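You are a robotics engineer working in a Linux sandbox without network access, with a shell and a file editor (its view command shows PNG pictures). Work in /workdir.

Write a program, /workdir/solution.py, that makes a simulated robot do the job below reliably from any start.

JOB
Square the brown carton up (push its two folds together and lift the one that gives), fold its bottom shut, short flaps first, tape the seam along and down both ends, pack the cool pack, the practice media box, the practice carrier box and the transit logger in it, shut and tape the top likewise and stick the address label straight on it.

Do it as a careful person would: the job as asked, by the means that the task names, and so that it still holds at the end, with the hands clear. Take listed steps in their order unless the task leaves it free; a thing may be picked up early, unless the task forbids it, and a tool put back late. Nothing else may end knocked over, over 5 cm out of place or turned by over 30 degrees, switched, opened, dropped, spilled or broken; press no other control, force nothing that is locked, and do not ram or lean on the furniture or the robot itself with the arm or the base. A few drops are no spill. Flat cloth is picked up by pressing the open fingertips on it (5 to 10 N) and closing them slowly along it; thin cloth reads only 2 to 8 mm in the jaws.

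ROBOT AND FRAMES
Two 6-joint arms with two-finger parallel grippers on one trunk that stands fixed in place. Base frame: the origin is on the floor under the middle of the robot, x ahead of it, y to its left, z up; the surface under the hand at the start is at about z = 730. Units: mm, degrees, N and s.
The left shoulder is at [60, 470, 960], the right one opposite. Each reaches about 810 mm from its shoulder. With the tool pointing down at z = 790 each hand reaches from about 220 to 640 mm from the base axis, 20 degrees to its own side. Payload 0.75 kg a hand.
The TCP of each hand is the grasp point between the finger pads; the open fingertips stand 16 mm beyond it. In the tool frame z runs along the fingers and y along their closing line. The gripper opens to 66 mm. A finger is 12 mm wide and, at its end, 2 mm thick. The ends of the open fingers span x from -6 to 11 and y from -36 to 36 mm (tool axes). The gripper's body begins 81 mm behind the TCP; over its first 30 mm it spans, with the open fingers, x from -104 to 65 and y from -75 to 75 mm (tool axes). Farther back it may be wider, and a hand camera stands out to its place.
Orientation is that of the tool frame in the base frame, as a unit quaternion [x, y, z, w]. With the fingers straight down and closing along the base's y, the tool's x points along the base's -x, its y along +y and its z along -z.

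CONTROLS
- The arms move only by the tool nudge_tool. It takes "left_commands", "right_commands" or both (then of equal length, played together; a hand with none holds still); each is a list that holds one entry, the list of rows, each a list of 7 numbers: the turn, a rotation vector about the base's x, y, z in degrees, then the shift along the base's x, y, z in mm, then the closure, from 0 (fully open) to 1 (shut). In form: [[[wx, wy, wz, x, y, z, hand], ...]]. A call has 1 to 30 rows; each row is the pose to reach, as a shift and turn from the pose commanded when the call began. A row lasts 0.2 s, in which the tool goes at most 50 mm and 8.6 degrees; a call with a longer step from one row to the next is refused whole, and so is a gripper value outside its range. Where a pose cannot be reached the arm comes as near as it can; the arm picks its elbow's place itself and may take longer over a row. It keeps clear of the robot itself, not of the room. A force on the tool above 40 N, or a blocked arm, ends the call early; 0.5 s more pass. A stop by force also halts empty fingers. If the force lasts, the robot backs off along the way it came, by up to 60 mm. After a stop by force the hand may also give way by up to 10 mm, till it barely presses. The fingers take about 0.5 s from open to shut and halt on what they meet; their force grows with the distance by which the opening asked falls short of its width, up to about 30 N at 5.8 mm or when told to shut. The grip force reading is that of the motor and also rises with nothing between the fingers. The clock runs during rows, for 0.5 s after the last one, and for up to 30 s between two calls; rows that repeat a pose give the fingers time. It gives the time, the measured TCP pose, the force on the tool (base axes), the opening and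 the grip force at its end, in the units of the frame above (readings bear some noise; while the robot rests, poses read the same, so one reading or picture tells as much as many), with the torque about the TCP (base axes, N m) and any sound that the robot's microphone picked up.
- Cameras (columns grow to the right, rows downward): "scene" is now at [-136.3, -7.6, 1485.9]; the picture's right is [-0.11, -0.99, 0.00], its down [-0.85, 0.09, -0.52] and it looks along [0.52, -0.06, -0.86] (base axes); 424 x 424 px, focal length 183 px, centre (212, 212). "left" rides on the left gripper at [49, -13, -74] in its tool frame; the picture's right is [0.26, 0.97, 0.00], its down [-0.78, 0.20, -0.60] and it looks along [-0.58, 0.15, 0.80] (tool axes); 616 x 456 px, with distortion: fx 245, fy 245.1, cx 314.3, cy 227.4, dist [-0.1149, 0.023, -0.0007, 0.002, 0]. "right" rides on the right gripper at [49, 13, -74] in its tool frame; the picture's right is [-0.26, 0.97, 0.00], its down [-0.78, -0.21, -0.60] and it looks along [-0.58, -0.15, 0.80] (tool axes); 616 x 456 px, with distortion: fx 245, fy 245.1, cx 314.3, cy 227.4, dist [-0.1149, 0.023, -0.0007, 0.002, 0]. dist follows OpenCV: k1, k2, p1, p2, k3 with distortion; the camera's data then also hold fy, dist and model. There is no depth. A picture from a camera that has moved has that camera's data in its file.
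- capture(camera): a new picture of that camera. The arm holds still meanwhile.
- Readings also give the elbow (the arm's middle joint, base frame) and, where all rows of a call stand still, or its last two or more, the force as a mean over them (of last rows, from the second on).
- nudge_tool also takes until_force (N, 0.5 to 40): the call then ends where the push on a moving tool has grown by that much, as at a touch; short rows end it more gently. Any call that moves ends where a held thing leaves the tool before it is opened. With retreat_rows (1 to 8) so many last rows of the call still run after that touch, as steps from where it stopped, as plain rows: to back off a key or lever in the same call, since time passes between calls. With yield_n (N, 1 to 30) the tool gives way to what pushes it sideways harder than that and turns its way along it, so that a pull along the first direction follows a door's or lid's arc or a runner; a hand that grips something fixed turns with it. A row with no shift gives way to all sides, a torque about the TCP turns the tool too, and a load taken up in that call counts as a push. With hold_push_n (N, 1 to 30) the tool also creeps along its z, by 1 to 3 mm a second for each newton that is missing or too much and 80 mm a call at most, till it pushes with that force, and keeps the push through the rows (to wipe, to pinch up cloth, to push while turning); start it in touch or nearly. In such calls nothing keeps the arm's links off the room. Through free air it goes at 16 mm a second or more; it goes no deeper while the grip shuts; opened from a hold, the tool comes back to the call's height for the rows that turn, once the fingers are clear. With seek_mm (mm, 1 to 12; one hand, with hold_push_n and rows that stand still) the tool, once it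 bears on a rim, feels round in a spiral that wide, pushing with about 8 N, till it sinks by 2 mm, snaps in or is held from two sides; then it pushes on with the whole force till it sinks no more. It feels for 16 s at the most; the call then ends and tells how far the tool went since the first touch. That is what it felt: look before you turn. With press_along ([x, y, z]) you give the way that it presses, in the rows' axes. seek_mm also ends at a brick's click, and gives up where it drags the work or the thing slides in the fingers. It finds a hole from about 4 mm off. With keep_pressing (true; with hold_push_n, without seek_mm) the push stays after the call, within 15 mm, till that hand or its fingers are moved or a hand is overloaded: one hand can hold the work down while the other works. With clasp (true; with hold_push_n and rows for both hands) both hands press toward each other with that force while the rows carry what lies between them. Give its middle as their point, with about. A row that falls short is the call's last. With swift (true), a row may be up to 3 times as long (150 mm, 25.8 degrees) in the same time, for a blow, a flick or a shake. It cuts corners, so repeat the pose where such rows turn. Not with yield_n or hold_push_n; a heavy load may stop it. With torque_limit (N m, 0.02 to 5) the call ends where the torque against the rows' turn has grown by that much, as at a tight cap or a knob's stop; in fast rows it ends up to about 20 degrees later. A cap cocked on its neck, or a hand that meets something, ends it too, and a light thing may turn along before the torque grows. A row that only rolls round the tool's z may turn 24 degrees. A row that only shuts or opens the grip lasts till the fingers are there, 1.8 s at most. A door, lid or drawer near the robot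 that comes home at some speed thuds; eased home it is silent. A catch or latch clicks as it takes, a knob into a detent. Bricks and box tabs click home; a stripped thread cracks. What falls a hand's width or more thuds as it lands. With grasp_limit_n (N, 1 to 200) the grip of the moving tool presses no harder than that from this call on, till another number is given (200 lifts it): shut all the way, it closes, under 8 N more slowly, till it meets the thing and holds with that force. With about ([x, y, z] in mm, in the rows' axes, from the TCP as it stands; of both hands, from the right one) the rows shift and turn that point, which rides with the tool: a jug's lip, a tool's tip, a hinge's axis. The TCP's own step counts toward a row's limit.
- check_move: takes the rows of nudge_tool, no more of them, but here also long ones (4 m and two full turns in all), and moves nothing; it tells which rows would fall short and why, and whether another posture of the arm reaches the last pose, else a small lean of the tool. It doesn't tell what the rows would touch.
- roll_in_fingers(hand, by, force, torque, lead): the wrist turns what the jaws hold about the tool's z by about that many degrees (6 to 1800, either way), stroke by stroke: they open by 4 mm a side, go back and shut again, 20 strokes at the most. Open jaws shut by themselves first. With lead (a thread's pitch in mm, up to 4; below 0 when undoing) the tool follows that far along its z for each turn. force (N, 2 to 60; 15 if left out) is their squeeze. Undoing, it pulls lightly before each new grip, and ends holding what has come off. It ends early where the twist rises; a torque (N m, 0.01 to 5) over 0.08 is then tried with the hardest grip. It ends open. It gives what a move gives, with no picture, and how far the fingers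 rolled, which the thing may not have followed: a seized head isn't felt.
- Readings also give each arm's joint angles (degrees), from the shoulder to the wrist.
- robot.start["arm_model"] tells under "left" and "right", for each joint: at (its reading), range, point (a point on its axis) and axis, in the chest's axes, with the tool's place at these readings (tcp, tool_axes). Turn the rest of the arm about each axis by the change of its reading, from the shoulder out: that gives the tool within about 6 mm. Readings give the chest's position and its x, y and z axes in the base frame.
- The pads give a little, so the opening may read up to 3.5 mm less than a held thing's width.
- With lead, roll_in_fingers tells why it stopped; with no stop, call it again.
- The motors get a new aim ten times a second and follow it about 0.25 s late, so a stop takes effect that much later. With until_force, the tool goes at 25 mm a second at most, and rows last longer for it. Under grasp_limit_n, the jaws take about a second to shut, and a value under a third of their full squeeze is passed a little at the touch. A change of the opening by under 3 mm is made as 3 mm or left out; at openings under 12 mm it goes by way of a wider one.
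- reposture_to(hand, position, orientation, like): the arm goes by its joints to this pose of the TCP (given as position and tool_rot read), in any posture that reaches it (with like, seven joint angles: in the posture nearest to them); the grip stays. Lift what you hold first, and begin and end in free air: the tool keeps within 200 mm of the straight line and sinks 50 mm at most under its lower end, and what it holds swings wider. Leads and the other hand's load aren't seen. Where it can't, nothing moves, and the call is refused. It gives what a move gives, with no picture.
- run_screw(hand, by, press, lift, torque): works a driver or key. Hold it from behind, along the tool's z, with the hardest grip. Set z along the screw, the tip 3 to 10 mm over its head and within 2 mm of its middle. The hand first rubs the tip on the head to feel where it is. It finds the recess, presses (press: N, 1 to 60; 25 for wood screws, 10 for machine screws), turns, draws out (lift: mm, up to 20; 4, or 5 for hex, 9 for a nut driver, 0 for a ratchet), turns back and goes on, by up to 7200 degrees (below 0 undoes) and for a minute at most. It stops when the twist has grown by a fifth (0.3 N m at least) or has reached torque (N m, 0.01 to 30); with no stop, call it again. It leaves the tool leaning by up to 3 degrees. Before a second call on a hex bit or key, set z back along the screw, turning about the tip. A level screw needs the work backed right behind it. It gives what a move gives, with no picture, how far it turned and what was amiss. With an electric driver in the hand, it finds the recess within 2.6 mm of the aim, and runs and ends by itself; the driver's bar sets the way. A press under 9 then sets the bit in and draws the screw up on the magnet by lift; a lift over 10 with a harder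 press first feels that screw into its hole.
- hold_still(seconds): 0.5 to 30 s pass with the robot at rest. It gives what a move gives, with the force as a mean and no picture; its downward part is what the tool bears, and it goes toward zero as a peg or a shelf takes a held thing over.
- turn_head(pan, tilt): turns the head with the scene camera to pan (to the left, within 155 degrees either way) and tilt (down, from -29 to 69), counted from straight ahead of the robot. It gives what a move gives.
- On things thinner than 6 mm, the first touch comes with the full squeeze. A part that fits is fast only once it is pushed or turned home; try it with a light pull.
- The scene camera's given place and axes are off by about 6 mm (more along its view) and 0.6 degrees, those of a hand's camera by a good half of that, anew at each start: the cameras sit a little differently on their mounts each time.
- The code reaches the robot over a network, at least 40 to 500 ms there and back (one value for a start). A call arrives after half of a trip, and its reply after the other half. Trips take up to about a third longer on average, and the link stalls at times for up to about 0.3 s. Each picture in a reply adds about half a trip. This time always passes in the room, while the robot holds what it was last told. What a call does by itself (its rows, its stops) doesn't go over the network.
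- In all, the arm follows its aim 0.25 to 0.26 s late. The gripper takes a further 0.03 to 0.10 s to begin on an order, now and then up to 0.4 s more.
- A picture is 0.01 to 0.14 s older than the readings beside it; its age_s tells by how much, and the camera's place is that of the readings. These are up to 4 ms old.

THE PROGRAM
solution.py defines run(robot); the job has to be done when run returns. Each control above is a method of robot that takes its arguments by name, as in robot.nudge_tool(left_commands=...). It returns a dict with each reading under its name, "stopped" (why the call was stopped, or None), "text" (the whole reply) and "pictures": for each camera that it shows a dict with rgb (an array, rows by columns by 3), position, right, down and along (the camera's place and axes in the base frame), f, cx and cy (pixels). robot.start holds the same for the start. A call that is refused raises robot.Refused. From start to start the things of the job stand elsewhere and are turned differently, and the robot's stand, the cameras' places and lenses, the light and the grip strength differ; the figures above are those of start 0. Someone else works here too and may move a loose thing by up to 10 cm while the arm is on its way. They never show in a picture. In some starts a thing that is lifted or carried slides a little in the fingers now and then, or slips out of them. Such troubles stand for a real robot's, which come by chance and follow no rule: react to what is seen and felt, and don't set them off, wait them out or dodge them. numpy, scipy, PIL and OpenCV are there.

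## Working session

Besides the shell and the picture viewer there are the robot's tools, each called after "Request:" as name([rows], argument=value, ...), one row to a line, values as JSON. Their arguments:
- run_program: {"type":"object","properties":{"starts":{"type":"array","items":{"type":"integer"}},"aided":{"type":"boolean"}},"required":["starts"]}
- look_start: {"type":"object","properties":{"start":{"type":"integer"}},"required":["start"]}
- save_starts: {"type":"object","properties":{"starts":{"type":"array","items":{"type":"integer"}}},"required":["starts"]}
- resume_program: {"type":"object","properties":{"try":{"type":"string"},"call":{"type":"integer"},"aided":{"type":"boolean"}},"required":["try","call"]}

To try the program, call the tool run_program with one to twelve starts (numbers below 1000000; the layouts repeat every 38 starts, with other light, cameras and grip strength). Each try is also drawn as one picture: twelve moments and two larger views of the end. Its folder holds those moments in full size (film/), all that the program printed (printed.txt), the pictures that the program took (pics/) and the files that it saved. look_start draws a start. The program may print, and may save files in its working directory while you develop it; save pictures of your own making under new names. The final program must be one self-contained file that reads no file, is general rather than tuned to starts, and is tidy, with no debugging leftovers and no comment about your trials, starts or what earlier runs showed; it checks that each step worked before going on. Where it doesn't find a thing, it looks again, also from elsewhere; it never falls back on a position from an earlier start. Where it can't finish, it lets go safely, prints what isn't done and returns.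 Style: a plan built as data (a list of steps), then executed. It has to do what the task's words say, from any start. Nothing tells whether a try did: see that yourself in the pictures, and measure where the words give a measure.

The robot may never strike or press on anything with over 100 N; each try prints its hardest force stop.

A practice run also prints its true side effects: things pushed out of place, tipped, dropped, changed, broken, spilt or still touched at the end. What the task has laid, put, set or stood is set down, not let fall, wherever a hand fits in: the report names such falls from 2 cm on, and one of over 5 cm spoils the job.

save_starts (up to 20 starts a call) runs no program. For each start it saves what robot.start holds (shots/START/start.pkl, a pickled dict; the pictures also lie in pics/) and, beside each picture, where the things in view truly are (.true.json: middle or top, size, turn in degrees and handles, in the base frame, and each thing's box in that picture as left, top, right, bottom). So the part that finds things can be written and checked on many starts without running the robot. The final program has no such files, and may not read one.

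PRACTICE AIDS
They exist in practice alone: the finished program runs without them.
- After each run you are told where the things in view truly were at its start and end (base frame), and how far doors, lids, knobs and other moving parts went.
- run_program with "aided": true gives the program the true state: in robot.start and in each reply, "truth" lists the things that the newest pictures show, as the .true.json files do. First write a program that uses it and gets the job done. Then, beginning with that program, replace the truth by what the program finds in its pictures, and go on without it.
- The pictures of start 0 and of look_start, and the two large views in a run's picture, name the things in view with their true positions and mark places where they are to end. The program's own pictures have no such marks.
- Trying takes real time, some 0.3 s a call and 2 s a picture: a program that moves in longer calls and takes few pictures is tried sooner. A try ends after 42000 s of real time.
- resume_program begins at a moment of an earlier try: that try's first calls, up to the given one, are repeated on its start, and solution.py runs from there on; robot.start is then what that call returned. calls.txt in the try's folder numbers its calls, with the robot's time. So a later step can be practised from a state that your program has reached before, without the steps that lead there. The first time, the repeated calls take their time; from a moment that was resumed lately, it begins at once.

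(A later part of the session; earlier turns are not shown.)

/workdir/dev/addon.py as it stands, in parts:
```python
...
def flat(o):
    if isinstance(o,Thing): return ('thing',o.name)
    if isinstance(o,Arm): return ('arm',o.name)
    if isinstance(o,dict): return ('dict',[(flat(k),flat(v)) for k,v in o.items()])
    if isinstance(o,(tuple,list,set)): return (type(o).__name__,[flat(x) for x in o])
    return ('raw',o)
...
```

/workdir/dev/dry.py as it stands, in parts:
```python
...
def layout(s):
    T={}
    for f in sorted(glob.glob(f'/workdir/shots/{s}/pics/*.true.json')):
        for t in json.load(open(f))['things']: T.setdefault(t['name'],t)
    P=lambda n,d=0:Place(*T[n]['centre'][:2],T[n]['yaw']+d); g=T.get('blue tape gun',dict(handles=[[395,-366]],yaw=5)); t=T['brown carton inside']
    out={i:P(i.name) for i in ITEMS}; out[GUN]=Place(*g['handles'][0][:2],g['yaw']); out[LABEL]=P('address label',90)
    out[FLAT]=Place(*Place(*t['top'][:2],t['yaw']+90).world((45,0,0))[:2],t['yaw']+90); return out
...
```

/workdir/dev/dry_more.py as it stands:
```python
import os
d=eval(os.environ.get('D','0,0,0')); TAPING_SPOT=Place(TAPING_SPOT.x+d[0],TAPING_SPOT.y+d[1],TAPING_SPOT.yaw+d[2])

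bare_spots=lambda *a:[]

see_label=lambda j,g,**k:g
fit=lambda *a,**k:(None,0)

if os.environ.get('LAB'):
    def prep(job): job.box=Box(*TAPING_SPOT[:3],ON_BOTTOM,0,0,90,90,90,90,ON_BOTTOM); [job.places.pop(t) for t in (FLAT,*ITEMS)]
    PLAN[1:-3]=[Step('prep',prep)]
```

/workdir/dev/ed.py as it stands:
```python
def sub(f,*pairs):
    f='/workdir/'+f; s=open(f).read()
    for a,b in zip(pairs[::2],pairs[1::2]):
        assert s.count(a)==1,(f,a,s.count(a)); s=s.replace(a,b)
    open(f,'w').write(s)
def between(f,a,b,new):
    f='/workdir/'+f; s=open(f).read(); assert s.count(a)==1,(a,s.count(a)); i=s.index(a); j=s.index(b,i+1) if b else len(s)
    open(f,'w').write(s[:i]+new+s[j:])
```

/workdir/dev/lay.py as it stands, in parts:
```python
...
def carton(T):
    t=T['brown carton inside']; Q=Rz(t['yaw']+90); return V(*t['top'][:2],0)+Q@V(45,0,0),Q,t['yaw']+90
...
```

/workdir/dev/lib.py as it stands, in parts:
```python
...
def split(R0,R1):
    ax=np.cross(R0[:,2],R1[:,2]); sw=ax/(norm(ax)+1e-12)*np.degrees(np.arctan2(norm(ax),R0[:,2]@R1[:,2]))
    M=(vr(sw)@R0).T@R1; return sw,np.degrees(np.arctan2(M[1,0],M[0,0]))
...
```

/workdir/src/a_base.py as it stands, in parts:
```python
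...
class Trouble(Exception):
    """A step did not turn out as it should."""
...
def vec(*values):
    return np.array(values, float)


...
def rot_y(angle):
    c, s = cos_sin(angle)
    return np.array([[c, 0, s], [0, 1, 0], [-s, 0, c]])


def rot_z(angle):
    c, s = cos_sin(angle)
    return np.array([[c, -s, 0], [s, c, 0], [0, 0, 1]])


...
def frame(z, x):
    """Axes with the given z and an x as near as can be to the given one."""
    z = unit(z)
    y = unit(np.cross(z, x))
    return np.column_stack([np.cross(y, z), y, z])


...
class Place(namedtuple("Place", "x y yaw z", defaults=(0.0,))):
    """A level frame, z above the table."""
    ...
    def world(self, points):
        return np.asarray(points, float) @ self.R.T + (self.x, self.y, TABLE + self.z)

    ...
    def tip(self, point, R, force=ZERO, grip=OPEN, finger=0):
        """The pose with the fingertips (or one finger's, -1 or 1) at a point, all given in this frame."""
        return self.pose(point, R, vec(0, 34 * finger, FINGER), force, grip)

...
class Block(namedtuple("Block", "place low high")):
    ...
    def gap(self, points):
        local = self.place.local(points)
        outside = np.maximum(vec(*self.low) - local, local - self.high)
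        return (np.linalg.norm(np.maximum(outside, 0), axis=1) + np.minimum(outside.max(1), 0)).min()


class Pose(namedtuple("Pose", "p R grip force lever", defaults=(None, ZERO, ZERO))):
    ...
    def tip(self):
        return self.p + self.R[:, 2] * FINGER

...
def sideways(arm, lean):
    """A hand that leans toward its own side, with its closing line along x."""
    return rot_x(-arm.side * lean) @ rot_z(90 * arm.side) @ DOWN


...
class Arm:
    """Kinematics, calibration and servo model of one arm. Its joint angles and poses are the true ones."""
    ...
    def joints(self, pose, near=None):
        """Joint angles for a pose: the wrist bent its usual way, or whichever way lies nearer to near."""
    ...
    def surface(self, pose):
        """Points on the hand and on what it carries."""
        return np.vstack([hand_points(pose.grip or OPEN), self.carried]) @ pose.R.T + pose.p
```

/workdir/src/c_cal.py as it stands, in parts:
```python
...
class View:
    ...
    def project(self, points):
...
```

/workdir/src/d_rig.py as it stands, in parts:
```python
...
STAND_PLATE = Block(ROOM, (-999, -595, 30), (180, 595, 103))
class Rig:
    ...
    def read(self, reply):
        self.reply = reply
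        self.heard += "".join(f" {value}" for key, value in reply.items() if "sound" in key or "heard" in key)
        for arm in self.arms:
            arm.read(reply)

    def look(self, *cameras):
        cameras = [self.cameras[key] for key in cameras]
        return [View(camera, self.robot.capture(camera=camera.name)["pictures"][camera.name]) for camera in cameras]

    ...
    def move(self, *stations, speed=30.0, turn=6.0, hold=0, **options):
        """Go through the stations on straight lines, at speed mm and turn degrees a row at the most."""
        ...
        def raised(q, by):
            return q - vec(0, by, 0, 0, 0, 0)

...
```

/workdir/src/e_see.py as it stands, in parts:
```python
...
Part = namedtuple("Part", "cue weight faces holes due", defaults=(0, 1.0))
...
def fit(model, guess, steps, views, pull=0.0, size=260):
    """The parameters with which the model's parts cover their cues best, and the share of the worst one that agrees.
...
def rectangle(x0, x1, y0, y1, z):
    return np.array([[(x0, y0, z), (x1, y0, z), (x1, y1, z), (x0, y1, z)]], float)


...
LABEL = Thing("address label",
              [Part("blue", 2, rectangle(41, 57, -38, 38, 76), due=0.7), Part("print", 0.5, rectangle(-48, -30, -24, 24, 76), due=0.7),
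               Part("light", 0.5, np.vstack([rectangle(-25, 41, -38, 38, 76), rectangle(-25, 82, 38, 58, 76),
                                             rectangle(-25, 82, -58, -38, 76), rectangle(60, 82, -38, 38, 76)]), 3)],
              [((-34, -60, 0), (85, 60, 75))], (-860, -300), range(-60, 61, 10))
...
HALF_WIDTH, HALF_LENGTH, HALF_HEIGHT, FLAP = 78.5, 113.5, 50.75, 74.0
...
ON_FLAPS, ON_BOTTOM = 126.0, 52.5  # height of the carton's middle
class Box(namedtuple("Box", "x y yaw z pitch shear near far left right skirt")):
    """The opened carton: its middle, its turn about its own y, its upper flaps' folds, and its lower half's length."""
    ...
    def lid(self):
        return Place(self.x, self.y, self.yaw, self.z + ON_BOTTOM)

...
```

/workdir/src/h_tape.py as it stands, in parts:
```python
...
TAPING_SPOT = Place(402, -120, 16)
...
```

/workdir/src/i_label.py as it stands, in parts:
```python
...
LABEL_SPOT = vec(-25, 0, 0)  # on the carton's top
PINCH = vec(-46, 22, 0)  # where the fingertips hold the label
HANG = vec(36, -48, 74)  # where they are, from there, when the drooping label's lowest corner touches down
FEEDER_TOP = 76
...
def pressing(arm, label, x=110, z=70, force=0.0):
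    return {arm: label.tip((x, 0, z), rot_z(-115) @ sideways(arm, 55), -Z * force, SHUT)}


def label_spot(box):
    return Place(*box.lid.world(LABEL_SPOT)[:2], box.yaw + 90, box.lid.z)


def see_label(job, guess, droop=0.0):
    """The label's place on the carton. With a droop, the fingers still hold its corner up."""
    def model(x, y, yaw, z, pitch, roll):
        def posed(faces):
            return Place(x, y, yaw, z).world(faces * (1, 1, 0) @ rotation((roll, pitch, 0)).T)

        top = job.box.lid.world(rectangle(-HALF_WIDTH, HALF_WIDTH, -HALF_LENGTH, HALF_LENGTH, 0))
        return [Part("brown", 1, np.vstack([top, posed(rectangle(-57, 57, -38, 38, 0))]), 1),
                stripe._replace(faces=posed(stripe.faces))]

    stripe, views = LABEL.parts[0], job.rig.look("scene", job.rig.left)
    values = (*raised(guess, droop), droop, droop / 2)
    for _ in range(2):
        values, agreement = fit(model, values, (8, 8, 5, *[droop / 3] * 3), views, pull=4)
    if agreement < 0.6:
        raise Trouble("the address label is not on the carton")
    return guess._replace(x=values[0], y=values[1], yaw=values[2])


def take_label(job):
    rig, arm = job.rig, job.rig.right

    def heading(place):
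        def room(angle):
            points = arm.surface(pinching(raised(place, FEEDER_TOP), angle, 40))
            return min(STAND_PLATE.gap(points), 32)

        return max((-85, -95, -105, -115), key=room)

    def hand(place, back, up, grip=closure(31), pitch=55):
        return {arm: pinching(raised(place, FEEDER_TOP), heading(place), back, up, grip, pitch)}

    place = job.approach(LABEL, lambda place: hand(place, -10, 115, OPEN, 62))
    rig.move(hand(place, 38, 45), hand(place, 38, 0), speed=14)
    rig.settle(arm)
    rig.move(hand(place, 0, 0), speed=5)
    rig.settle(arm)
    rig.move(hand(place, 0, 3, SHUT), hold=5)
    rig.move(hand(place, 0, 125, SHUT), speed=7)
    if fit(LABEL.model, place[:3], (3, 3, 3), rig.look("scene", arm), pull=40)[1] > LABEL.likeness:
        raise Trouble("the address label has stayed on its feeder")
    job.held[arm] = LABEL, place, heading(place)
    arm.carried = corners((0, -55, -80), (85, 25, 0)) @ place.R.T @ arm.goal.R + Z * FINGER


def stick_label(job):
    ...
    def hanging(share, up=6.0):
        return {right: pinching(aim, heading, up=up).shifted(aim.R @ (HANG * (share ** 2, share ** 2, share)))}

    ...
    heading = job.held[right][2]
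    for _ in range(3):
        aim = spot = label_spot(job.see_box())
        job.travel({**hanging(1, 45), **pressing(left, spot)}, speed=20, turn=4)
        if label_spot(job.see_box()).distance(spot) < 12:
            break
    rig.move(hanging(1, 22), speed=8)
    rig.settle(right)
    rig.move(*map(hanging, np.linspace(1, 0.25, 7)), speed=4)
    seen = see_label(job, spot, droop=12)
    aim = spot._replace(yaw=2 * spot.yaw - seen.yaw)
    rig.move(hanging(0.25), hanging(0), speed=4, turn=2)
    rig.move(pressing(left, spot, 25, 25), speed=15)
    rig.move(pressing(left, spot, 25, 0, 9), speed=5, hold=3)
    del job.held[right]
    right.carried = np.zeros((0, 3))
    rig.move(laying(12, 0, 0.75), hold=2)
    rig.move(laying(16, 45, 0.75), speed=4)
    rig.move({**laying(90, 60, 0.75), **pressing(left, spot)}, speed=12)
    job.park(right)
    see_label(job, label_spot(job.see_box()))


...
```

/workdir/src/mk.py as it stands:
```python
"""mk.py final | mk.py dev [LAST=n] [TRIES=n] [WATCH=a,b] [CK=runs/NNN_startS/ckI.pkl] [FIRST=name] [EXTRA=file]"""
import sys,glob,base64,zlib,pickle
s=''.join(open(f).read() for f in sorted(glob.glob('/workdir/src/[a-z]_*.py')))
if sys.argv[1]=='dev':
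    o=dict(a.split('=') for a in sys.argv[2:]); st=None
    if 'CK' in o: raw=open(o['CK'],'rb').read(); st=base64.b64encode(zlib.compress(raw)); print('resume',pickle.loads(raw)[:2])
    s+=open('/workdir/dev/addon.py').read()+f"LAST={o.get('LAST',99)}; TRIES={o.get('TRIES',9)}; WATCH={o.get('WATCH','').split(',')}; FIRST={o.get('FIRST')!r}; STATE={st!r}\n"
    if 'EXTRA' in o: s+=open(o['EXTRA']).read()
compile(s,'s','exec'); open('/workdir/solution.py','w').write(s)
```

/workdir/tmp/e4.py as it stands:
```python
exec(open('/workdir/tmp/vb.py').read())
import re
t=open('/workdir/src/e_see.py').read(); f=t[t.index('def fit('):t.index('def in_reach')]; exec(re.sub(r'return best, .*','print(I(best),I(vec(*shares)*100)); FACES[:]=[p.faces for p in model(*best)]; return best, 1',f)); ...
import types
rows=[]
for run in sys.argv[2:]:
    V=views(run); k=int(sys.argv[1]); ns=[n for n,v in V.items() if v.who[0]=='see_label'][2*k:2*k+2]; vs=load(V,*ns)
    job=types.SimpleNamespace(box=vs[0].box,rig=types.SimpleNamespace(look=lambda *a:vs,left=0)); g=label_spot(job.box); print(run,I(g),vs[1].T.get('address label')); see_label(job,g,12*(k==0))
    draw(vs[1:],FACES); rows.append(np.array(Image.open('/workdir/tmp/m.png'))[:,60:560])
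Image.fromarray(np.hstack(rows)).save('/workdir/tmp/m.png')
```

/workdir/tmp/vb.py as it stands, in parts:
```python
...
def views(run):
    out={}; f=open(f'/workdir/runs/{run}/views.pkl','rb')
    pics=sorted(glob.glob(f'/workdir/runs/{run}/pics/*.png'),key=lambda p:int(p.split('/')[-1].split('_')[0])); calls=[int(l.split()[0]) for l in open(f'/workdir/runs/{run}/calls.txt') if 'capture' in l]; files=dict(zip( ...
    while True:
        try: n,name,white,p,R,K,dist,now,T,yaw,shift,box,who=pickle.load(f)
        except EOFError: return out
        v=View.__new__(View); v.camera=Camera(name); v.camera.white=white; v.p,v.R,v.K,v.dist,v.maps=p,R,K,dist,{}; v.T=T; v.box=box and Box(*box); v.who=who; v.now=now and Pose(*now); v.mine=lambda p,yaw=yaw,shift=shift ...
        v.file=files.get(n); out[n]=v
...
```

```bash
cd /workdir && cat > tmp/l2.py <<'EOF'
import sys; sys.argv=['','[]']; exec(open('/workdir/dev/dry.py').read())
arm=Arm('right')
def P(label,hd,pit,back,up,k=0): return label.tip(PINCH+Z*up+HANG*k-rot_z(hd)@X*back,frame(rot_z(hd)@rot_y(pit)@X,X),grip=.5)
for lx in (-25,25):
  LABEL_SPOT[0]=lx; label=label_spot(Box(*TAPING_SPOT[:3],ON_BOTTOM,0,0,90,90,90,90,ON_BOTTOM))
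  for hd in (-125,-110,-95,-80):
    row=[]
    for pit in (30,37,44,66):
        ps=[P(label,hd,pit,*a) for a in ((0,6),(45,16),(60,90),(0,45,1))]; Q=np.array([arm.joints(p) for p in ps]); row.append('q4 %4d q5 %3d q6 %4d %4d pl %3d |'%(Q[:,3].min(),Q[:,4].min(),Q[:,5].min(),Q[:,5].max(),STAND_PLATE.gap(np.vstack([arm.surface(p) for p in ps]))))
    print(lx,hd,*row)
for s in (0,5,8,6,4,14,2):
    label=raised(layout(s)[LABEL],76); row=[]
    for hd in (-115,-105,-95,-85):
        for pit in (48,55):
            ps=[P(label,hd,pit,*a) for a in ((0,0),(38,0),(0,125))]; Q=np.array([arm.joints(p) for p in ps]); row.append('%4d %4d %2d %3d|'%(Q[:,5].min(),Q[:,5].max(),Q[:,4].min(),STAND_PLATE.gap(np.vstack([arm.surface(p) for p in ps]))))
    print(s,*row)
EOF
python3 tmp/l2.py; python3 tmp/e4.py 0 094_start0 094_start3
```

```text
-25 -125 q4  -72 q5  65 q6 -174 -149 pl  12 | q4  -66 q5  60 q6 -169  175 pl  25 | q4  -59 q5  55 q6 -179  165 pl  37 | q4  -30 q5  49 q6  137  156 pl  82 |
-25 -110 q4  -88 q5  55 q6 -166 -135 pl  11 | q4  -81 q5  49 q6 -177 -146 pl  22 | q4  -71 q5  44 q6 -172  169 pl  33 | q4  -32 q5  41 q6  137  157 pl  80 |
-25 -95 q4 -110 q5  42 q6 -157 -119 pl  10 | q4 -102 q5  39 q6 -173 -131 pl  24 | q4  -88 q5  32 q6 -169  170 pl  35 | q4  -30 q5  33 q6  133  154 pl  81 |
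-25 -80 q4 -140 q5  25 q6 -144 -100 pl  17 | q4 -132 q5  22 q6 -170 -109 pl  30 | q4 -115 q5  21 q6 -171  162 pl  42 | q4  -22 q5  26 q6  127  142 pl  87 |
25 -125 q4  -74 q5  63 q6 -165  179 pl  53 | q4  -67 q5  58 q6 -174  169 pl  60 | q4  -59 q5  54 q6 -177  175 pl  71 | q4  -29 q5  51 q6  132  149 pl 111 |
25 -110 q4  -90 q5  52 q6 -171 -140 pl  47 | q4  -82 q5  46 q6 -166  176 pl  54 | q4  -71 q5  41 q6 -178  163 pl  67 | q4  -29 q5  42 q6  131  150 pl 108 |
25 -95 q4 -113 q5  38 q6 -162 -123 pl  45 | q4 -103 q5  35 q6 -158  179 pl  54 | q4  -86 q5  29 q6 -175  162 pl  68 | q4  -27 q5  35 q6  128  145 pl 110 |
25 -80 q4 -144 q5  21 q6 -148 -101 pl  53 | q4 -135 q5  19 q6 -146  179 pl  62 | q4 -113 q5  16 q6 -178  151 pl  76 | q4  -17 q5  27 q6  122  133 pl 116 |
0 -161 -136 53  49| -170 -144 48  51| -159 -127 49  32| -169 -137 44  35| -157 -118 45  14| -168 -129 40  20| -158 -109 42   2| -169 -121 35   9|
5 -155 -135 58  57| -163 -141 53  65| -152 -127 54  46| -160 -135 49  53| -150 -119 50  34| -159 -128 45  37| -148 -111 46  16| -158 -120 40  22|
8 -129 -121 69  42| -133 -124 63  41| -125 -115 67  42| -129 -118 61  40| -122 -109 64  37| -126 -112 59  38| -118 -103 62  28| -122 -106 57  36|
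6 -142 -128 63  56| -148 -133 58  57| -138 -121 60  45| -145 -126 55  54| -135 -114 57  37| -142 -120 52  46| -133 -107 54  28| -139 -113 49  38|
4 -148  178 42  74| -163  165 37  82| -138  178 37  57| -155  164 31  66| -126  177 32  42| -146  160 25  52| -111  171 28  30| -133  152 18  41|
14 -153  174 41  93| -169  161 36 100| -142  175 35  75| -161  160 29  84| -130  173 29  59| -153  155 22  71| -114  166 24  52| -140  147 16  64|
2 -152 -141 73 152| -157 -145 67 148| -149 -135 68 135| -154 -140 62 134| -146 -130 63 119| -152 -135 57 120| -144 -123 57 104| -150 -129 52 106|
094_start0 [436 -114 106 12] {'name': 'address label', 'centre': [424.0, -112.0, 753.0], 'size': [76.0, 114.0, 0.0], 'yaw': 22.0, 'tilt': 20, 'foot_top_z': [735.0, 771.0]}
[423 -116 123 20 9 11] [86 93 95]
[423 -116 123 20 9 11] [86 93 96]
094_start3 [441 -165 106 12] {'name': 'address label', 'centre': [440.0, -165.0, 752.0], 'size': [76.0, 114.0, 0.0], 'yaw': 22.0, 'tilt': 18, 'foot_top_z': [734.0, 769.0]}
[433 -173 124 20 6 2] [95 90 84]
[433 -173 124 20 6 2] [95 90 85]
```

View /workdir/tmp/m.png

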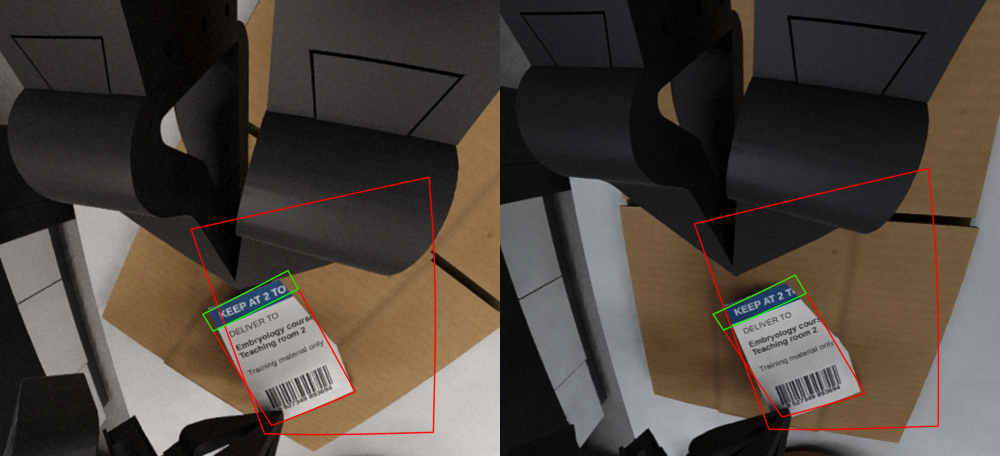

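```bash
cd /workdir && grep -E "SHORT|STOP" runs/094_start3/log.txt; python3 - <<'EOF'
exec(open('/workdir/tmp/vb.py').read())
ims=[]
for run,ks in (('094_start3',(59,61,63,67)),('094_start0',(61,))):
    pics=sorted(glob.glob(f'/workdir/runs/{run}/pics/*.png'),key=lambda p:int(p.split('/')[-1].split('_')[0])); calls=[int(l.split()[0]) for l in open(f'/workdir/runs/{run}/calls.txt') if 'capture' in l]; files=dict(zip(calls[::-1],pics[::-1]))
    V=views(run); a=[v for v in V.values() if v.camera.name=='scene'][-1]; c=a.project(vec(430,-90,800)[None])[0]
    for k in ks: ims.append(cv2.resize(cv2.getRectSubPix(np.array(Image.open(files[k]).convert('RGB')),(120,100),tuple(c)),(330,275),interpolation=cv2.INTER_CUBIC))
Image.fromarray((255*(np.hstack(ims)/255)**.6).astype(np.uint8)).save('/workdir/tmp/m.png')
EOF
```

```text
(no output)
```

View /workdir/tmp/m.png

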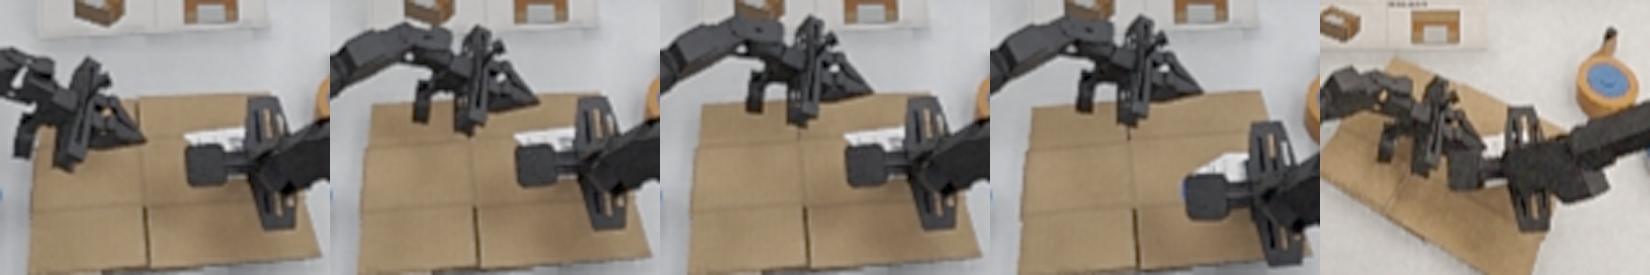

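```bash
cd /workdir
python3 - <<'EOF'
exec(open('/workdir/dev/ed.py').read())
between('src/i_label.py','def see_label','def take_label','''def see_label(job, guess):
    """The label's place on the carton."""
    def model(*place):
        top = job.box.lid.world(rectangle(-HALF_WIDTH, HALF_WIDTH, -HALF_LENGTH, HALF_LENGTH, 0))
        return [Part("brown", 1, np.vstack([top, Place(*place).world(rectangle(-57, 57, -38, 38, 0))]), 1),
                LABEL.model(*raised(Place(*place), -FEEDER_TOP))[0]]

    views = job.rig.look("scene", job.rig.left)
    for _ in range(2):
        guess, agreement = fit(model, guess, (8, 8, 5, 0), views, pull=4)
    if agreement < 0.6:
        raise Trouble("the address label is not on the carton")
    return Place(*guess)


''')
between('src/i_label.py','    rig.move(*map(hanging','    del job.held[right]','''    rig.move(*map(hanging, np.linspace(1, 0, 9)), speed=4)
    for _ in range(2):
        askew = see_label(job, spot).yaw - spot.yaw
        if abs(askew) < 2:
            break
        aim = aim._replace(yaw=aim.yaw - askew)
        rig.move(hanging(0.1), hanging(0), speed=4, turn=2)
    rig.move(pressing(left, spot, 25, 25), speed=15)
    rig.move(pressing(left, spot, 25, -2, 9), speed=5, hold=3)
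''')
sub('src/i_label.py','sideways(arm, 55)','sideways(arm, 52)')
EOF
LAB=1 python3 dev/dry.py "[0,5]" & python3 dev/dry.py "[6]"; wait; python3 src/mk.py dev TRIES=1 WATCH=pack,set_down
```

```text
0 84; 5 85; 
take_label:55 r address 0:0 5:2 n2
6 892; 
turn_over:180 r tape 6:2 n1
turn_over:183 r tape 6:2 n1
spread_flaps:228 l box 6:7 n1
spread_flaps:228 r box 6:7 n1
pick:155 l media 6:1 n1
set_down:178 l box 6:4 n1
set_down:181 l box 6:4 n1
pick:155 l transit 6:2 n1
slide_box:162 r tape 6:2 n1
slide_box:163 r tape 6:2 n1
take_label:55 r address 6:2 n1
```

Request:
run_program(starts=[0,2,3,6,8,9], aided=true)

```text
start 0: the program ran to its end; ended at 833 s after 554 calls; force stops 0; side effects: none; picture: runs/095_start0/film.png
truly, at the start (base frame, mm): cool pack middle [496.0, 266.0, 742.0], turned -81.0 degrees; brown carton inside top [454.0, 56.0, 808.0], turned -122.0 degrees; practice media box middle [362.0, 320.0, 749.0], turned 135.0 degrees; practice carrier box middle [357.0, 445.0, 743.0], turned -161.0 degrees; transit logger middle [515.0, 377.0, 739.0], turned 26.0 degrees; address label middle [343.0, -519.0, 806.0], turned -62.0 degrees; brown carton left bottom flap middle [439.0, 107.0, 738.0], turned to 0.0 degrees (shut 90.0, open 0.0); brown carton back bottom flap middle [337.0, -47.0, 741.0], turned to 0.0 degrees (shut 90.0, open 0.0); brown carton front bottom flap middle [417.0, 79.0, 732.0], turned to 0.0 degrees (shut 90.0, open 0.0); brown carton back wall middle [412.0, -95.0, 741.0], turned to 178.0 degrees (shut 90.0, open 0.0); brown carton left wall middle [511.0, 61.0, 738.0], turned to 2.0 degrees (shut 90.0, open 0.0); brown carton back top flap middle [487.0, -142.0, 741.0], turned to 0.0 degrees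 (shut 90.0, open 0.0); brown carton left top flap middle [583.0, 16.0, 738.0], turned to 0.0 degrees (shut 90.0, open 0.0); brown carton front top flap middle [567.0, -16.0, 732.0], turned to 0.0 degrees (shut 90.0, open 0.0)
truly, at the end (base frame, mm): brown carton middle [479.0, -94.0, 782.0], turned -74.0 degrees; practice media box middle [417.0, -166.0, 756.0], turned -75.0 degrees; practice carrier box middle [395.0, -72.0, 774.0], turned 107.0 degrees; transit logger middle [418.0, -161.0, 784.0], turned 107.0 degrees; address label middle [343.0, -519.0, 806.0], turned -62.0 degrees; label feeder middle [366.0, -507.0, 767.0], turned -62.0 degrees; blue tape gun middle [486.0, -339.0, 759.0], turned 6.0 degrees; brown carton right top flap middle [426.0, -188.0, 830.0], turned to 88.1 degrees (shut 90.0, open 0.0); brown carton right wall middle [437.0, -225.0, 782.0], turned to 88.7 degrees (shut 90.0, open 0.0); brown carton back top flap middle [361.0, -132.0, 857.0], turned to 52.1 degrees (shut 90.0, open 0.0); brown carton back wall middle [332.0, -140.0, 782.0], turned to 91.3 degrees (shut 90.0, open 0.0); brown carton front top flap middle [450.0, -103.0, 856.0], turned to 52.6 degrees (shut 90.0, open 0.0); brown carton left wall middle [374.0, -10.0, 782.0], turned to 88.7 degrees (shut 90.0, open 0.0); brown carton left top flap middle [386.0, -46.0, 830.0], turned to 88.1 degrees (shut 90.0, open 0.0)
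truly, parts that move: brown carton left bottom flap turns from 90 (shut) to 0 (open) degrees: 0 at the start, 0 to 108.6 on the way, 89.7 at the end; brown carton back bottom flap turns from 90 (shut) to 0 (open) degrees: 0 at the start, 0 to 90.3 on the way, 90 at the end; brown carton front bottom flap turns from 90 (shut) to 0 (open) degrees: 0 at the start, 0 to 90.3 on the way, 90 at the end; brown carton back wall turns from 90 (shut) to 0 (open) degrees: 178 at the start, 45 to 178 on the way, 91.3 at the end; brown carton left wall turns from 90 (shut) to 0 (open) degrees: 2 at the start, 2 to 135 on the way, 88.7 at the end; brown carton back top flap turns from 90 (shut) to 0 (open) degrees: 0 at the start, -31.2 to 90.3 on the way, 52.1 at the end; brown carton left top flap turns from 90 (shut) to 0 (open) degrees: 0 at the start, 0 to 108.9 on the way, 88.1 at the end; brown carton front top flap turns from 90 (shut) to 0 (open) degrees: 0 at the start, -41.7 to 90.3 on the way, 52.6 at the end
tape the top: the tape gun has slipped
GAVE UP at 16

start 2: the program ran to its end; ended at 185 s after 132 calls; force stops 0; side effects: none; picture: runs/095_start2/film.png
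truly, at the start (base frame, mm): brown carton middle [466.0, -104.0, 732.0], turned -77.0 degrees; cool pack middle [318.0, 231.0, 742.0], turned -24.0 degrees; brown carton inside top [422.0, -114.0, 808.0], turned -77.0 degrees; practice media box middle [299.0, 386.0, 749.0], turned -38.0 degrees; practice carrier box middle [470.0, 138.0, 743.0], turned -60.0 degrees; transit logger middle [577.0, 158.0, 739.0], turned -137.0 degrees; address label middle [409.0, -614.0, 806.0], turned -103.0 degrees; brown carton back bottom flap middle [413.0, -270.0, 741.0], turned to 0.0 degrees (shut 90.0, open 0.0); brown carton front bottom flap middle [379.0, -124.0, 732.0], turned to 0.0 degrees (shut 90.0, open 0.0); brown carton left bottom flap middle [375.0, -89.0, 738.0], turned to 0.0 degrees (shut 90.0, open 0.0); brown carton back wall middle [500.0, -250.0, 741.0], turned to 178.0 degrees (shut 90.0, open 0.0); brown carton left wall middle [458.0, -70.0, 738.0], turned to 2.0 degrees (shut 90.0, open 0.0); brown carton back top flap middle [586.0, -230.0, 741.0], turned to 0.0 degrees (shut 90.0, open 0.0); blue tape gun middle [446.0, -441.0, 759.0], turned -7.0 degrees; brown carton front top flap middle [552.0, -84.0, 732.0], turned to 0.0 degrees (shut 90.0, open 0.0); brown carton left top flap middle [541.0, -51.0, 738.0], turned to 0.0 degrees (shut 90.0, open 0.0)
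truly, at the end (base frame, mm): brown carton middle [420.0, -11.0, 732.0], turned -90.0 degrees; cool pack middle [556.0, 311.0, 742.0], turned 43.0 degrees; brown carton inside top [375.0, -12.0, 809.0], turned -90.0 degrees; practice media box middle [299.0, 386.0, 749.0], turned -38.0 degrees; practice carrier box middle [438.0, 345.0, 743.0], turned 45.0 degrees; transit logger middle [451.0, 239.0, 739.0], turned 88.0 degrees; address label middle [409.0, -614.0, 806.0], turned -103.0 degrees; blue tape gun middle [446.0, -441.0, 759.0], turned -7.0 degrees; label feeder middle [434.0, -620.0, 767.0], turned -103.0 degrees; brown carton right bottom flap middle [337.0, -197.0, 734.0], turned to 0.0 degrees (shut 90.0, open 0.0); brown carton right wall middle [422.0, -197.0, 734.0], turned to 2.0 degrees (shut 90.0, open 0.0); brown carton back bottom flap middle [333.0, -162.0, 741.0], turned to 0.1 degrees (shut 90.0, open 0.0); brown carton back wall middle [421.0, -161.0, 741.0], turned to 178.0 degrees (shut 90.0, open 0.0); brown carton right top flap middle [507.0, -196.0, 734.0], turned to -0.0 degrees (shut 90.0, open 0.0); brown carton left bottom flap middle [335.0, 23.0, 738.0], turned to 0.4 degrees (shut 90.0, open 0.0); brown carton left wall middle [420.0, 24.0, 738.0], turned to 2.0 degrees (shut 90.0, open 0.0)
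truly, parts that move: brown carton back bottom flap turns from 90 (shut) to 0 (open) degrees: 0 at the start, 0 to 0.5 on the way, 0.1 at the end; brown carton front bottom flap turns from 90 (shut) to 0 (open) degrees: 0 at the start, 0 to 0 on the way, -0 at the end; brown carton left bottom flap turns from 90 (shut) to 0 (open) degrees: 0 at the start, 0 to 0.4 on the way, 0.4 at the end; brown carton back wall turns from 90 (shut) to 0 (open) degrees: 178 at the start, 178 to 178 on the way, 178 at the end; brown carton left wall turns from 90 (shut) to 0 (open) degrees: 2 at the start, 2 to 2 on the way, 2 at the end; brown carton back top flap turns from 90 (shut) to 0 (open) degrees: 0 at the start, 0 to 0.1 on the way, 0.1 at the end; brown carton front top flap turns from 90 (shut) to 0 (open) degrees: 0 at the start, 0 to 0.1 on the way, 0.1 at the end; brown carton left top flap turns from 90 (shut) to 0 (open) degrees: 0 at the start, 0 to 0.2 on the way, 0.2 at the end
square the carton up: stopped in row 13 (right hand): the arm was blocked (hand on something outside)
GAVE UP at 1

start 3: the program ran to its end; ended at 481 s after 289 calls; force stops 0; side effects: none; picture: runs/095_start3/film.png
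truly, at the start (base frame, mm): brown carton middle [420.0, -15.0, 732.0], turned -90.0 degrees; cool pack middle [367.0, 174.0, 742.0], turned 162.0 degrees; brown carton inside top [375.0, -15.0, 808.0], turned -90.0 degrees; practice media box middle [363.0, 392.0, 749.0], turned -106.0 degrees; practice carrier box middle [549.0, 256.0, 743.0], turned -108.0 degrees; transit logger middle [432.0, 276.0, 739.0], turned 107.0 degrees; address label middle [375.0, -535.0, 806.0], turned -90.0 degrees; brown carton back bottom flap middle [331.0, -165.0, 741.0], turned to 0.0 degrees (shut 90.0, open 0.0); brown carton back wall middle [420.0, -165.0, 741.0], turned to 178.0 degrees (shut 90.0, open 0.0); brown carton front bottom flap middle [331.0, -15.0, 732.0], turned to 0.0 degrees (shut 90.0, open 0.0); brown carton left bottom flap middle [335.0, 20.0, 738.0], turned to 0.0 degrees (shut 90.0, open 0.0); brown carton left wall middle [420.0, 20.0, 738.0], turned to 2.0 degrees (shut 90.0, open 0.0); brown carton back top flap middle [509.0, -165.0, 741.0], turned to 0.0 degrees (shut 90.0, open 0.0); brown carton front top flap middle [509.0, -15.0, 732.0], turned to 0.0 degrees (shut 90.0, open 0.0); brown carton left top flap middle [505.0, 20.0, 738.0], turned to 0.0 degrees (shut 90.0, open 0.0); blue tape gun middle [444.0, -391.0, 759.0], turned 10.0 degrees
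truly, at the end (base frame, mm): brown carton middle [336.0, -139.0, 856.0], turned -72.0 degrees; cool pack middle [565.0, 279.0, 742.0], turned 46.0 degrees; brown carton inside top [409.0, -115.0, 901.0], turned -72.0 degrees; practice media box middle [363.0, 392.0, 749.0], turned -106.0 degrees; practice carrier box middle [504.0, 385.0, 743.0], turned -44.0 degrees; transit logger middle [432.0, 276.0, 739.0], turned 107.0 degrees; address label middle [375.0, -535.0, 806.0], turned -90.0 degrees; label feeder middle [401.0, -535.0, 767.0], turned -90.0 degrees; blue tape gun middle [453.0, -389.0, 759.0], turned 11.0 degrees; brown carton right wall middle [445.0, -224.0, 856.0], turned to 88.2 degrees (shut 90.0, open 0.0); brown carton right bottom flap middle [434.0, -187.0, 903.0], turned to 90.0 degrees (shut 90.0, open 0.0); brown carton right top flap middle [444.0, -224.0, 772.0], turned to 0.0 degrees (shut 90.0, open 0.0); brown carton front bottom flap middle [372.0, -127.0, 907.0], turned to 90.2 degrees (shut 90.0, open 0.0); brown carton back bottom flap middle [447.0, -108.0, 907.0], turned to 90.3 degrees (shut 90.0, open 0.0); brown carton front top flap middle [336.0, -139.0, 768.0], turned to 0.1 degrees (shut 90.0, open 0.0); brown carton left wall middle [376.0, -11.0, 856.0], turned to 88.2 degrees (shut 90.0, open 0.0)
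truly, parts that move: brown carton back bottom flap turns from 90 (shut) to 0 (open) degrees: 0 at the start, 0 to 90.3 on the way, 90.3 at the end; brown carton back wall turns from 90 (shut) to 0 (open) degrees: 178 at the start, 45 to 178 on the way, 91.8 at the end; brown carton front bottom flap turns from 90 (shut) to 0 (open) degrees: 0 at the start, 0 to 90.3 on the way, 90.2 at the end; brown carton left bottom flap turns from 90 (shut) to 0 (open) degrees: 0 at the start, 0 to 108.4 on the way, 90 at the end; brown carton left wall turns from 90 (shut) to 0 (open) degrees: 2 at the start, 2 to 135 on the way, 88.2 at the end; brown carton back top flap turns from 90 (shut) to 0 (open) degrees: 0 at the start, -1.3 to 6.5 on the way, 1.6 at the end; brown carton front top flap turns from 90 (shut) to 0 (open) degrees: 0 at the start, -1.7 to 3.2 on the way, 0.1 at the end; brown carton left top flap turns from 90 (shut) to 0 (open) degrees: 0 at the start, 0 to 0 on the way, 0 at the end
tape the bottom: the tape has gaps
GAVE UP at 6

start 6: the program ran to its end; ended at 164 s after 126 calls; force stops 1, the hardest at 48 N; side effects: none; picture: runs/095_start6/film.png
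truly, at the start (base frame, mm): brown carton middle [354.0, -45.0, 732.0], turned -70.0 degrees; cool pack middle [340.0, 164.0, 742.0], turned -5.0 degrees; brown carton inside top [312.0, -60.0, 808.0], turned -70.0 degrees; practice media box middle [370.0, 318.0, 749.0], turned -1.0 degrees; practice carrier box middle [467.0, 161.0, 743.0], turned -95.0 degrees; transit logger middle [532.0, 330.0, 739.0], turned 173.0 degrees; address label middle [289.0, -543.0, 806.0], turned -96.0 degrees; brown carton left wall middle [342.0, -12.0, 738.0], turned to 2.0 degrees (shut 90.0, open 0.0); brown carton left top flap middle [422.0, 17.0, 738.0], turned to 0.0 degrees (shut 90.0, open 0.0); brown carton left bottom flap middle [262.0, -41.0, 738.0], turned to 0.0 degrees (shut 90.0, open 0.0); brown carton front bottom flap middle [270.0, -75.0, 732.0], turned to 0.0 degrees (shut 90.0, open 0.0); brown carton front top flap middle [437.0, -15.0, 732.0], turned to 0.0 degrees (shut 90.0, open 0.0); brown carton back bottom flap middle [322.0, -216.0, 741.0], turned to 0.0 degrees (shut 90.0, open 0.0); brown carton back wall middle [405.0, -186.0, 741.0], turned to 178.0 degrees (shut 90.0, open 0.0); brown carton back top flap middle [489.0, -155.0, 741.0], turned to 0.0 degrees (shut 90.0, open 0.0); blue tape gun middle [440.0, -366.0, 759.0], turned 8.0 degrees
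truly, at the end (base frame, mm): brown carton middle [397.0, 18.0, 732.0], turned -88.0 degrees; cool pack middle [453.0, 247.0, 742.0], turned -90.0 degrees; brown carton inside top [352.0, 16.0, 808.0], turned -88.0 degrees; practice media box middle [392.0, 352.0, 749.0], turned 0.0 degrees; practice carrier box middle [571.0, 246.0, 743.0], turned 45.0 degrees; transit logger middle [532.0, 330.0, 739.0], turned 173.0 degrees; address label middle [289.0, -543.0, 806.0], turned -96.0 degrees; label feeder middle [314.0, -546.0, 767.0], turned -96.0 degrees; blue tape gun middle [440.0, -366.0, 759.0], turned 8.0 degrees; brown carton right bottom flap middle [320.0, -171.0, 734.0], turned to -0.0 degrees (shut 90.0, open 0.0); brown carton right wall middle [405.0, -167.0, 734.0], turned to 2.0 degrees (shut 90.0, open 0.0); brown carton left wall middle [395.0, 53.0, 738.0], turned to 2.0 degrees (shut 90.0, open 0.0); brown carton left bottom flap middle [310.0, 49.0, 738.0], turned to 0.0 degrees (shut 90.0, open 0.0); brown carton left top flap middle [480.0, 57.0, 738.0], turned to 0.0 degrees (shut 90.0, open 0.0); brown carton back bottom flap middle [315.0, -136.0, 741.0], turned to 0.0 degrees (shut 90.0, open 0.0); brown carton right top flap middle [490.0, -163.0, 734.0], turned to 0.1 degrees (shut 90.0, open 0.0)
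truly, parts that move: brown carton left wall turns from 90 (shut) to 0 (open) degrees: 2 at the start, 2 to 2 on the way, 2 at the end; brown carton left top flap turns from 90 (shut) to 0 (open) degrees: 0 at the start, 0 to 0 on the way, 0 at the end; brown carton left bottom flap turns from 90 (shut) to 0 (open) degrees: 0 at the start, 0 to 0 on the way, 0 at the end; brown carton front bottom flap turns from 90 (shut) to 0 (open) degrees: 0 at the start, 0 to 0 on the way, 0 at the end; brown carton front top flap turns from 90 (shut) to 0 (open) degrees: 0 at the start, 0 to 0.2 on the way, 0.2 at the end; brown carton back bottom flap turns from 90 (shut) to 0 (open) degrees: 0 at the start, 0 to 0 on the way, 0 at the end; brown carton back wall turns from 90 (shut) to 0 (open) degrees: 178 at the start, 178 to 178 on the way, 178 at the end; brown carton back top flap turns from 90 (shut) to 0 (open) degrees: 0 at the start, 0 to 0 on the way, 0 at the end
square the carton up: stopped in row 3 (left hand): the force on the tool passed its limit at 48 N
GAVE UP at 1

start 8: the program ran to its end; ended at 114 s after 80 calls; force stops 0; side effects: none; picture: runs/095_start8/film.png
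truly, at the start (base frame, mm): brown carton middle [291.0, 33.0, 732.0], turned -81.0 degrees; cool pack middle [427.0, 391.0, 742.0], turned 11.0 degrees; brown carton inside top [247.0, 26.0, 808.0], turned -81.0 degrees; practice media box middle [261.0, 434.0, 749.0], turned 133.0 degrees; practice carrier box middle [345.0, 239.0, 743.0], turned 42.0 degrees; transit logger middle [484.0, 134.0, 739.0], turned -47.0 degrees; address label middle [268.0, -507.0, 806.0], turned -110.0 degrees; brown carton back wall middle [315.0, -115.0, 741.0], turned to 178.0 degrees (shut 90.0, open 0.0); brown carton back top flap middle [403.0, -101.0, 741.0], turned to 0.0 degrees (shut 90.0, open 0.0); brown carton front top flap middle [379.0, 47.0, 732.0], turned to 0.0 degrees (shut 90.0, open 0.0); brown carton left wall middle [286.0, 67.0, 738.0], turned to 2.0 degrees (shut 90.0, open 0.0); brown carton left top flap middle [369.0, 81.0, 738.0], turned to 0.0 degrees (shut 90.0, open 0.0); brown carton back bottom flap middle [228.0, -129.0, 741.0], turned to 0.0 degrees (shut 90.0, open 0.0); brown carton front bottom flap middle [204.0, 18.0, 732.0], turned to 0.0 degrees (shut 90.0, open 0.0); brown carton left bottom flap middle [202.0, 54.0, 738.0], turned to 0.0 degrees (shut 90.0, open 0.0); blue tape gun middle [436.0, -337.0, 759.0], turned 1.0 degrees
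truly, at the end (base frame, mm): cool pack middle [427.0, 391.0, 742.0], turned 11.0 degrees; brown carton inside top [247.0, 26.0, 808.0], turned -81.0 degrees; practice media box middle [261.0, 434.0, 749.0], turned 133.0 degrees; practice carrier box middle [345.0, 239.0, 743.0], turned 42.0 degrees; transit logger middle [484.0, 134.0, 739.0], turned -47.0 degrees; address label middle [268.0, -507.0, 806.0], turned -110.0 degrees; label feeder middle [292.0, -516.0, 767.0], turned -110.0 degrees; blue tape gun middle [436.0, -337.0, 759.0], turned 1.0 degrees; brown carton left top flap middle [369.0, 81.0, 738.0], turned to 0.0 degrees (shut 90.0, open 0.0); brown carton left wall middle [286.0, 67.0, 738.0], turned to 2.0 degrees (shut 90.0, open 0.0); brown carton right wall middle [321.0, -150.0, 734.0], turned to 2.0 degrees (shut 90.0, open 0.0); brown carton right bottom flap middle [237.0, -163.0, 734.0], turned to -0.0 degrees (shut 90.0, open 0.0); brown carton front top flap middle [379.0, 47.0, 732.0], turned to 0.0 degrees (shut 90.0, open 0.0); brown carton right top flap middle [405.0, -136.0, 734.0], turned to -0.0 degrees (shut 90.0, open 0.0); brown carton left bottom flap middle [202.0, 54.0, 738.0], turned to 0.0 degrees (shut 90.0, open 0.0); brown carton back wall middle [315.0, -115.0, 741.0], turned to 178.0 degrees (shut 90.0, open 0.0)
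truly, parts that move: brown carton back wall turns from 90 (shut) to 0 (open) degrees: 178 at the start, 178 to 178 on the way, 178 at the end; brown carton back top flap turns from 90 (shut) to 0 (open) degrees: 0 at the start, 0 to 0 on the way, 0 at the end; brown carton front top flap turns from 90 (shut) to 0 (open) degrees: 0 at the start, 0 to 0 on the way, 0 at the end; brown carton left wall turns from 90 (shut) to 0 (open) degrees: 2 at the start, 2 to 2 on the way, 2 at the end; brown carton left top flap turns from 90 (shut) to 0 (open) degrees: 0 at the start, 0 to 0 on the way, 0 at the end; brown carton back bottom flap turns from 90 (shut) to 0 (open) degrees: 0 at the start, 0 to 0 on the way, 0 at the end; brown carton front bottom flap turns from 90 (shut) to 0 (open) degrees: 0 at the start, 0 to 0 on the way, 0 at the end; brown carton left bottom flap turns from 90 (shut) to 0 (open) degrees: 0 at the start, 0 to 0 on the way, 0 at the end
square the carton up: things keep moving
GAVE UP at 1

start 9: the program ran to its end; ended at 441 s after 251 calls; force stops 0; side effects: none; picture: runs/095_start9/film.png
truly, at the start (base frame, mm): brown carton middle [435.0, -31.0, 732.0], turned -120.0 degrees; cool pack middle [320.0, 210.0, 742.0], turned -83.0 degrees; brown carton inside top [396.0, -8.0, 808.0], turned -120.0 degrees; practice media box middle [487.0, 405.0, 749.0], turned -81.0 degrees; practice carrier box middle [431.0, 213.0, 743.0], turned -57.0 degrees; transit logger middle [633.0, 275.0, 739.0], turned -65.0 degrees; address label middle [419.0, -577.0, 806.0], turned -114.0 degrees; brown carton back bottom flap middle [283.0, -116.0, 741.0], turned to 0.0 degrees (shut 90.0, open 0.0); brown carton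 back wall middle [360.0, -160.0, 741.0], turned to 178.0 degrees (shut 90.0, open 0.0); brown carton back top flap middle [437.0, -205.0, 741.0], turned to 0.0 degrees (shut 90.0, open 0.0); brown carton front bottom flap middle [358.0, 14.0, 732.0], turned to 0.0 degrees (shut 90.0, open 0.0); brown carton left bottom flap middle [379.0, 42.0, 738.0], turned to 0.0 degrees (shut 90.0, open 0.0); brown carton left wall middle [453.0, 0.0, 738.0], turned to 2.0 degrees (shut 90.0, open 0.0); brown carton front top flap middle [512.0, -75.0, 732.0], turned to 0.0 degrees (shut 90.0, open 0.0); brown carton left top flap middle [526.0, -43.0, 738.0], turned to 0.0 degrees (shut 90.0, open 0.0); blue tape gun middle [473.0, -366.0, 759.0], turned 24.0 degrees
truly, at the end (base frame, mm): brown carton middle [319.0, -127.0, 856.0], turned -77.0 degrees; cool pack middle [486.0, 261.0, 742.0], turned 1.0 degrees; brown carton inside top [393.0, -110.0, 901.0], turned -77.0 degrees; practice media box middle [487.0, 405.0, 749.0], turned -81.0 degrees; practice carrier box middle [347.0, 382.0, 743.0], turned 1.0 degrees; transit logger middle [633.0, 275.0, 739.0], turned -65.0 degrees; address label middle [419.0, -577.0, 806.0], turned -114.0 degrees; label feeder middle [443.0, -588.0, 767.0], turned -114.0 degrees; brown carton right wall middle [418.0, -219.0, 856.0], turned to 89.8 degrees (shut 90.0, open 0.0); blue tape gun middle [472.0, -366.0, 759.0], turned 23.0 degrees; brown carton right bottom flap middle [410.0, -182.0, 905.0], turned to 87.2 degrees (shut 90.0, open 0.0); brown carton right top flap middle [418.0, -219.0, 772.0], turned to 0.0 degrees (shut 90.0, open 0.0); brown carton front bottom flap middle [348.0, -120.0, 930.0], turned to 52.3 degrees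 (shut 90.0, open 0.0); brown carton back bottom flap middle [439.0, -100.0, 931.0], turned to 52.2 degrees (shut 90.0, open 0.0); brown carton left wall middle [369.0, -1.0, 856.0], turned to 89.8 degrees (shut 90.0, open 0.0); brown carton front top flap middle [318.0, -127.0, 768.0], turned to -0.3 degrees (shut 90.0, open 0.0)
truly, parts that move: brown carton back bottom flap turns from 90 (shut) to 0 (open) degrees: 0 at the start, 0 to 90.3 on the way, 52.2 at the end; brown carton back wall turns from 90 (shut) to 0 (open) degrees: 178 at the start, 45 to 178 on the way, 90.2 at the end; brown carton back top flap turns from 90 (shut) to 0 (open) degrees: 0 at the start, -0.8 to 8.3 on the way, 1.3 at the end; brown carton front bottom flap turns from 90 (shut) to 0 (open) degrees: 0 at the start, 0 to 90.3 on the way, 52.3 at the end; brown carton left bottom flap turns from 90 (shut) to 0 (open) degrees: 0 at the start, 0 to 108.4 on the way, 87.2 at the end; brown carton left wall turns from 90 (shut) to 0 (open) degrees: 2 at the start, 2 to 135 on the way, 89.8 at the end; brown carton front top flap turns from 90 (shut) to 0 (open) degrees: 0 at the start, -2.2 to 1.2 on the way, -0.3 at the end; brown carton left top flap turns from 90 (shut) to 0 (open) degrees: 0 at the start, 0 to 0 on the way, -0 at the end
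tape the bottom: the tape gun has slipped
GAVE UP at 6
```

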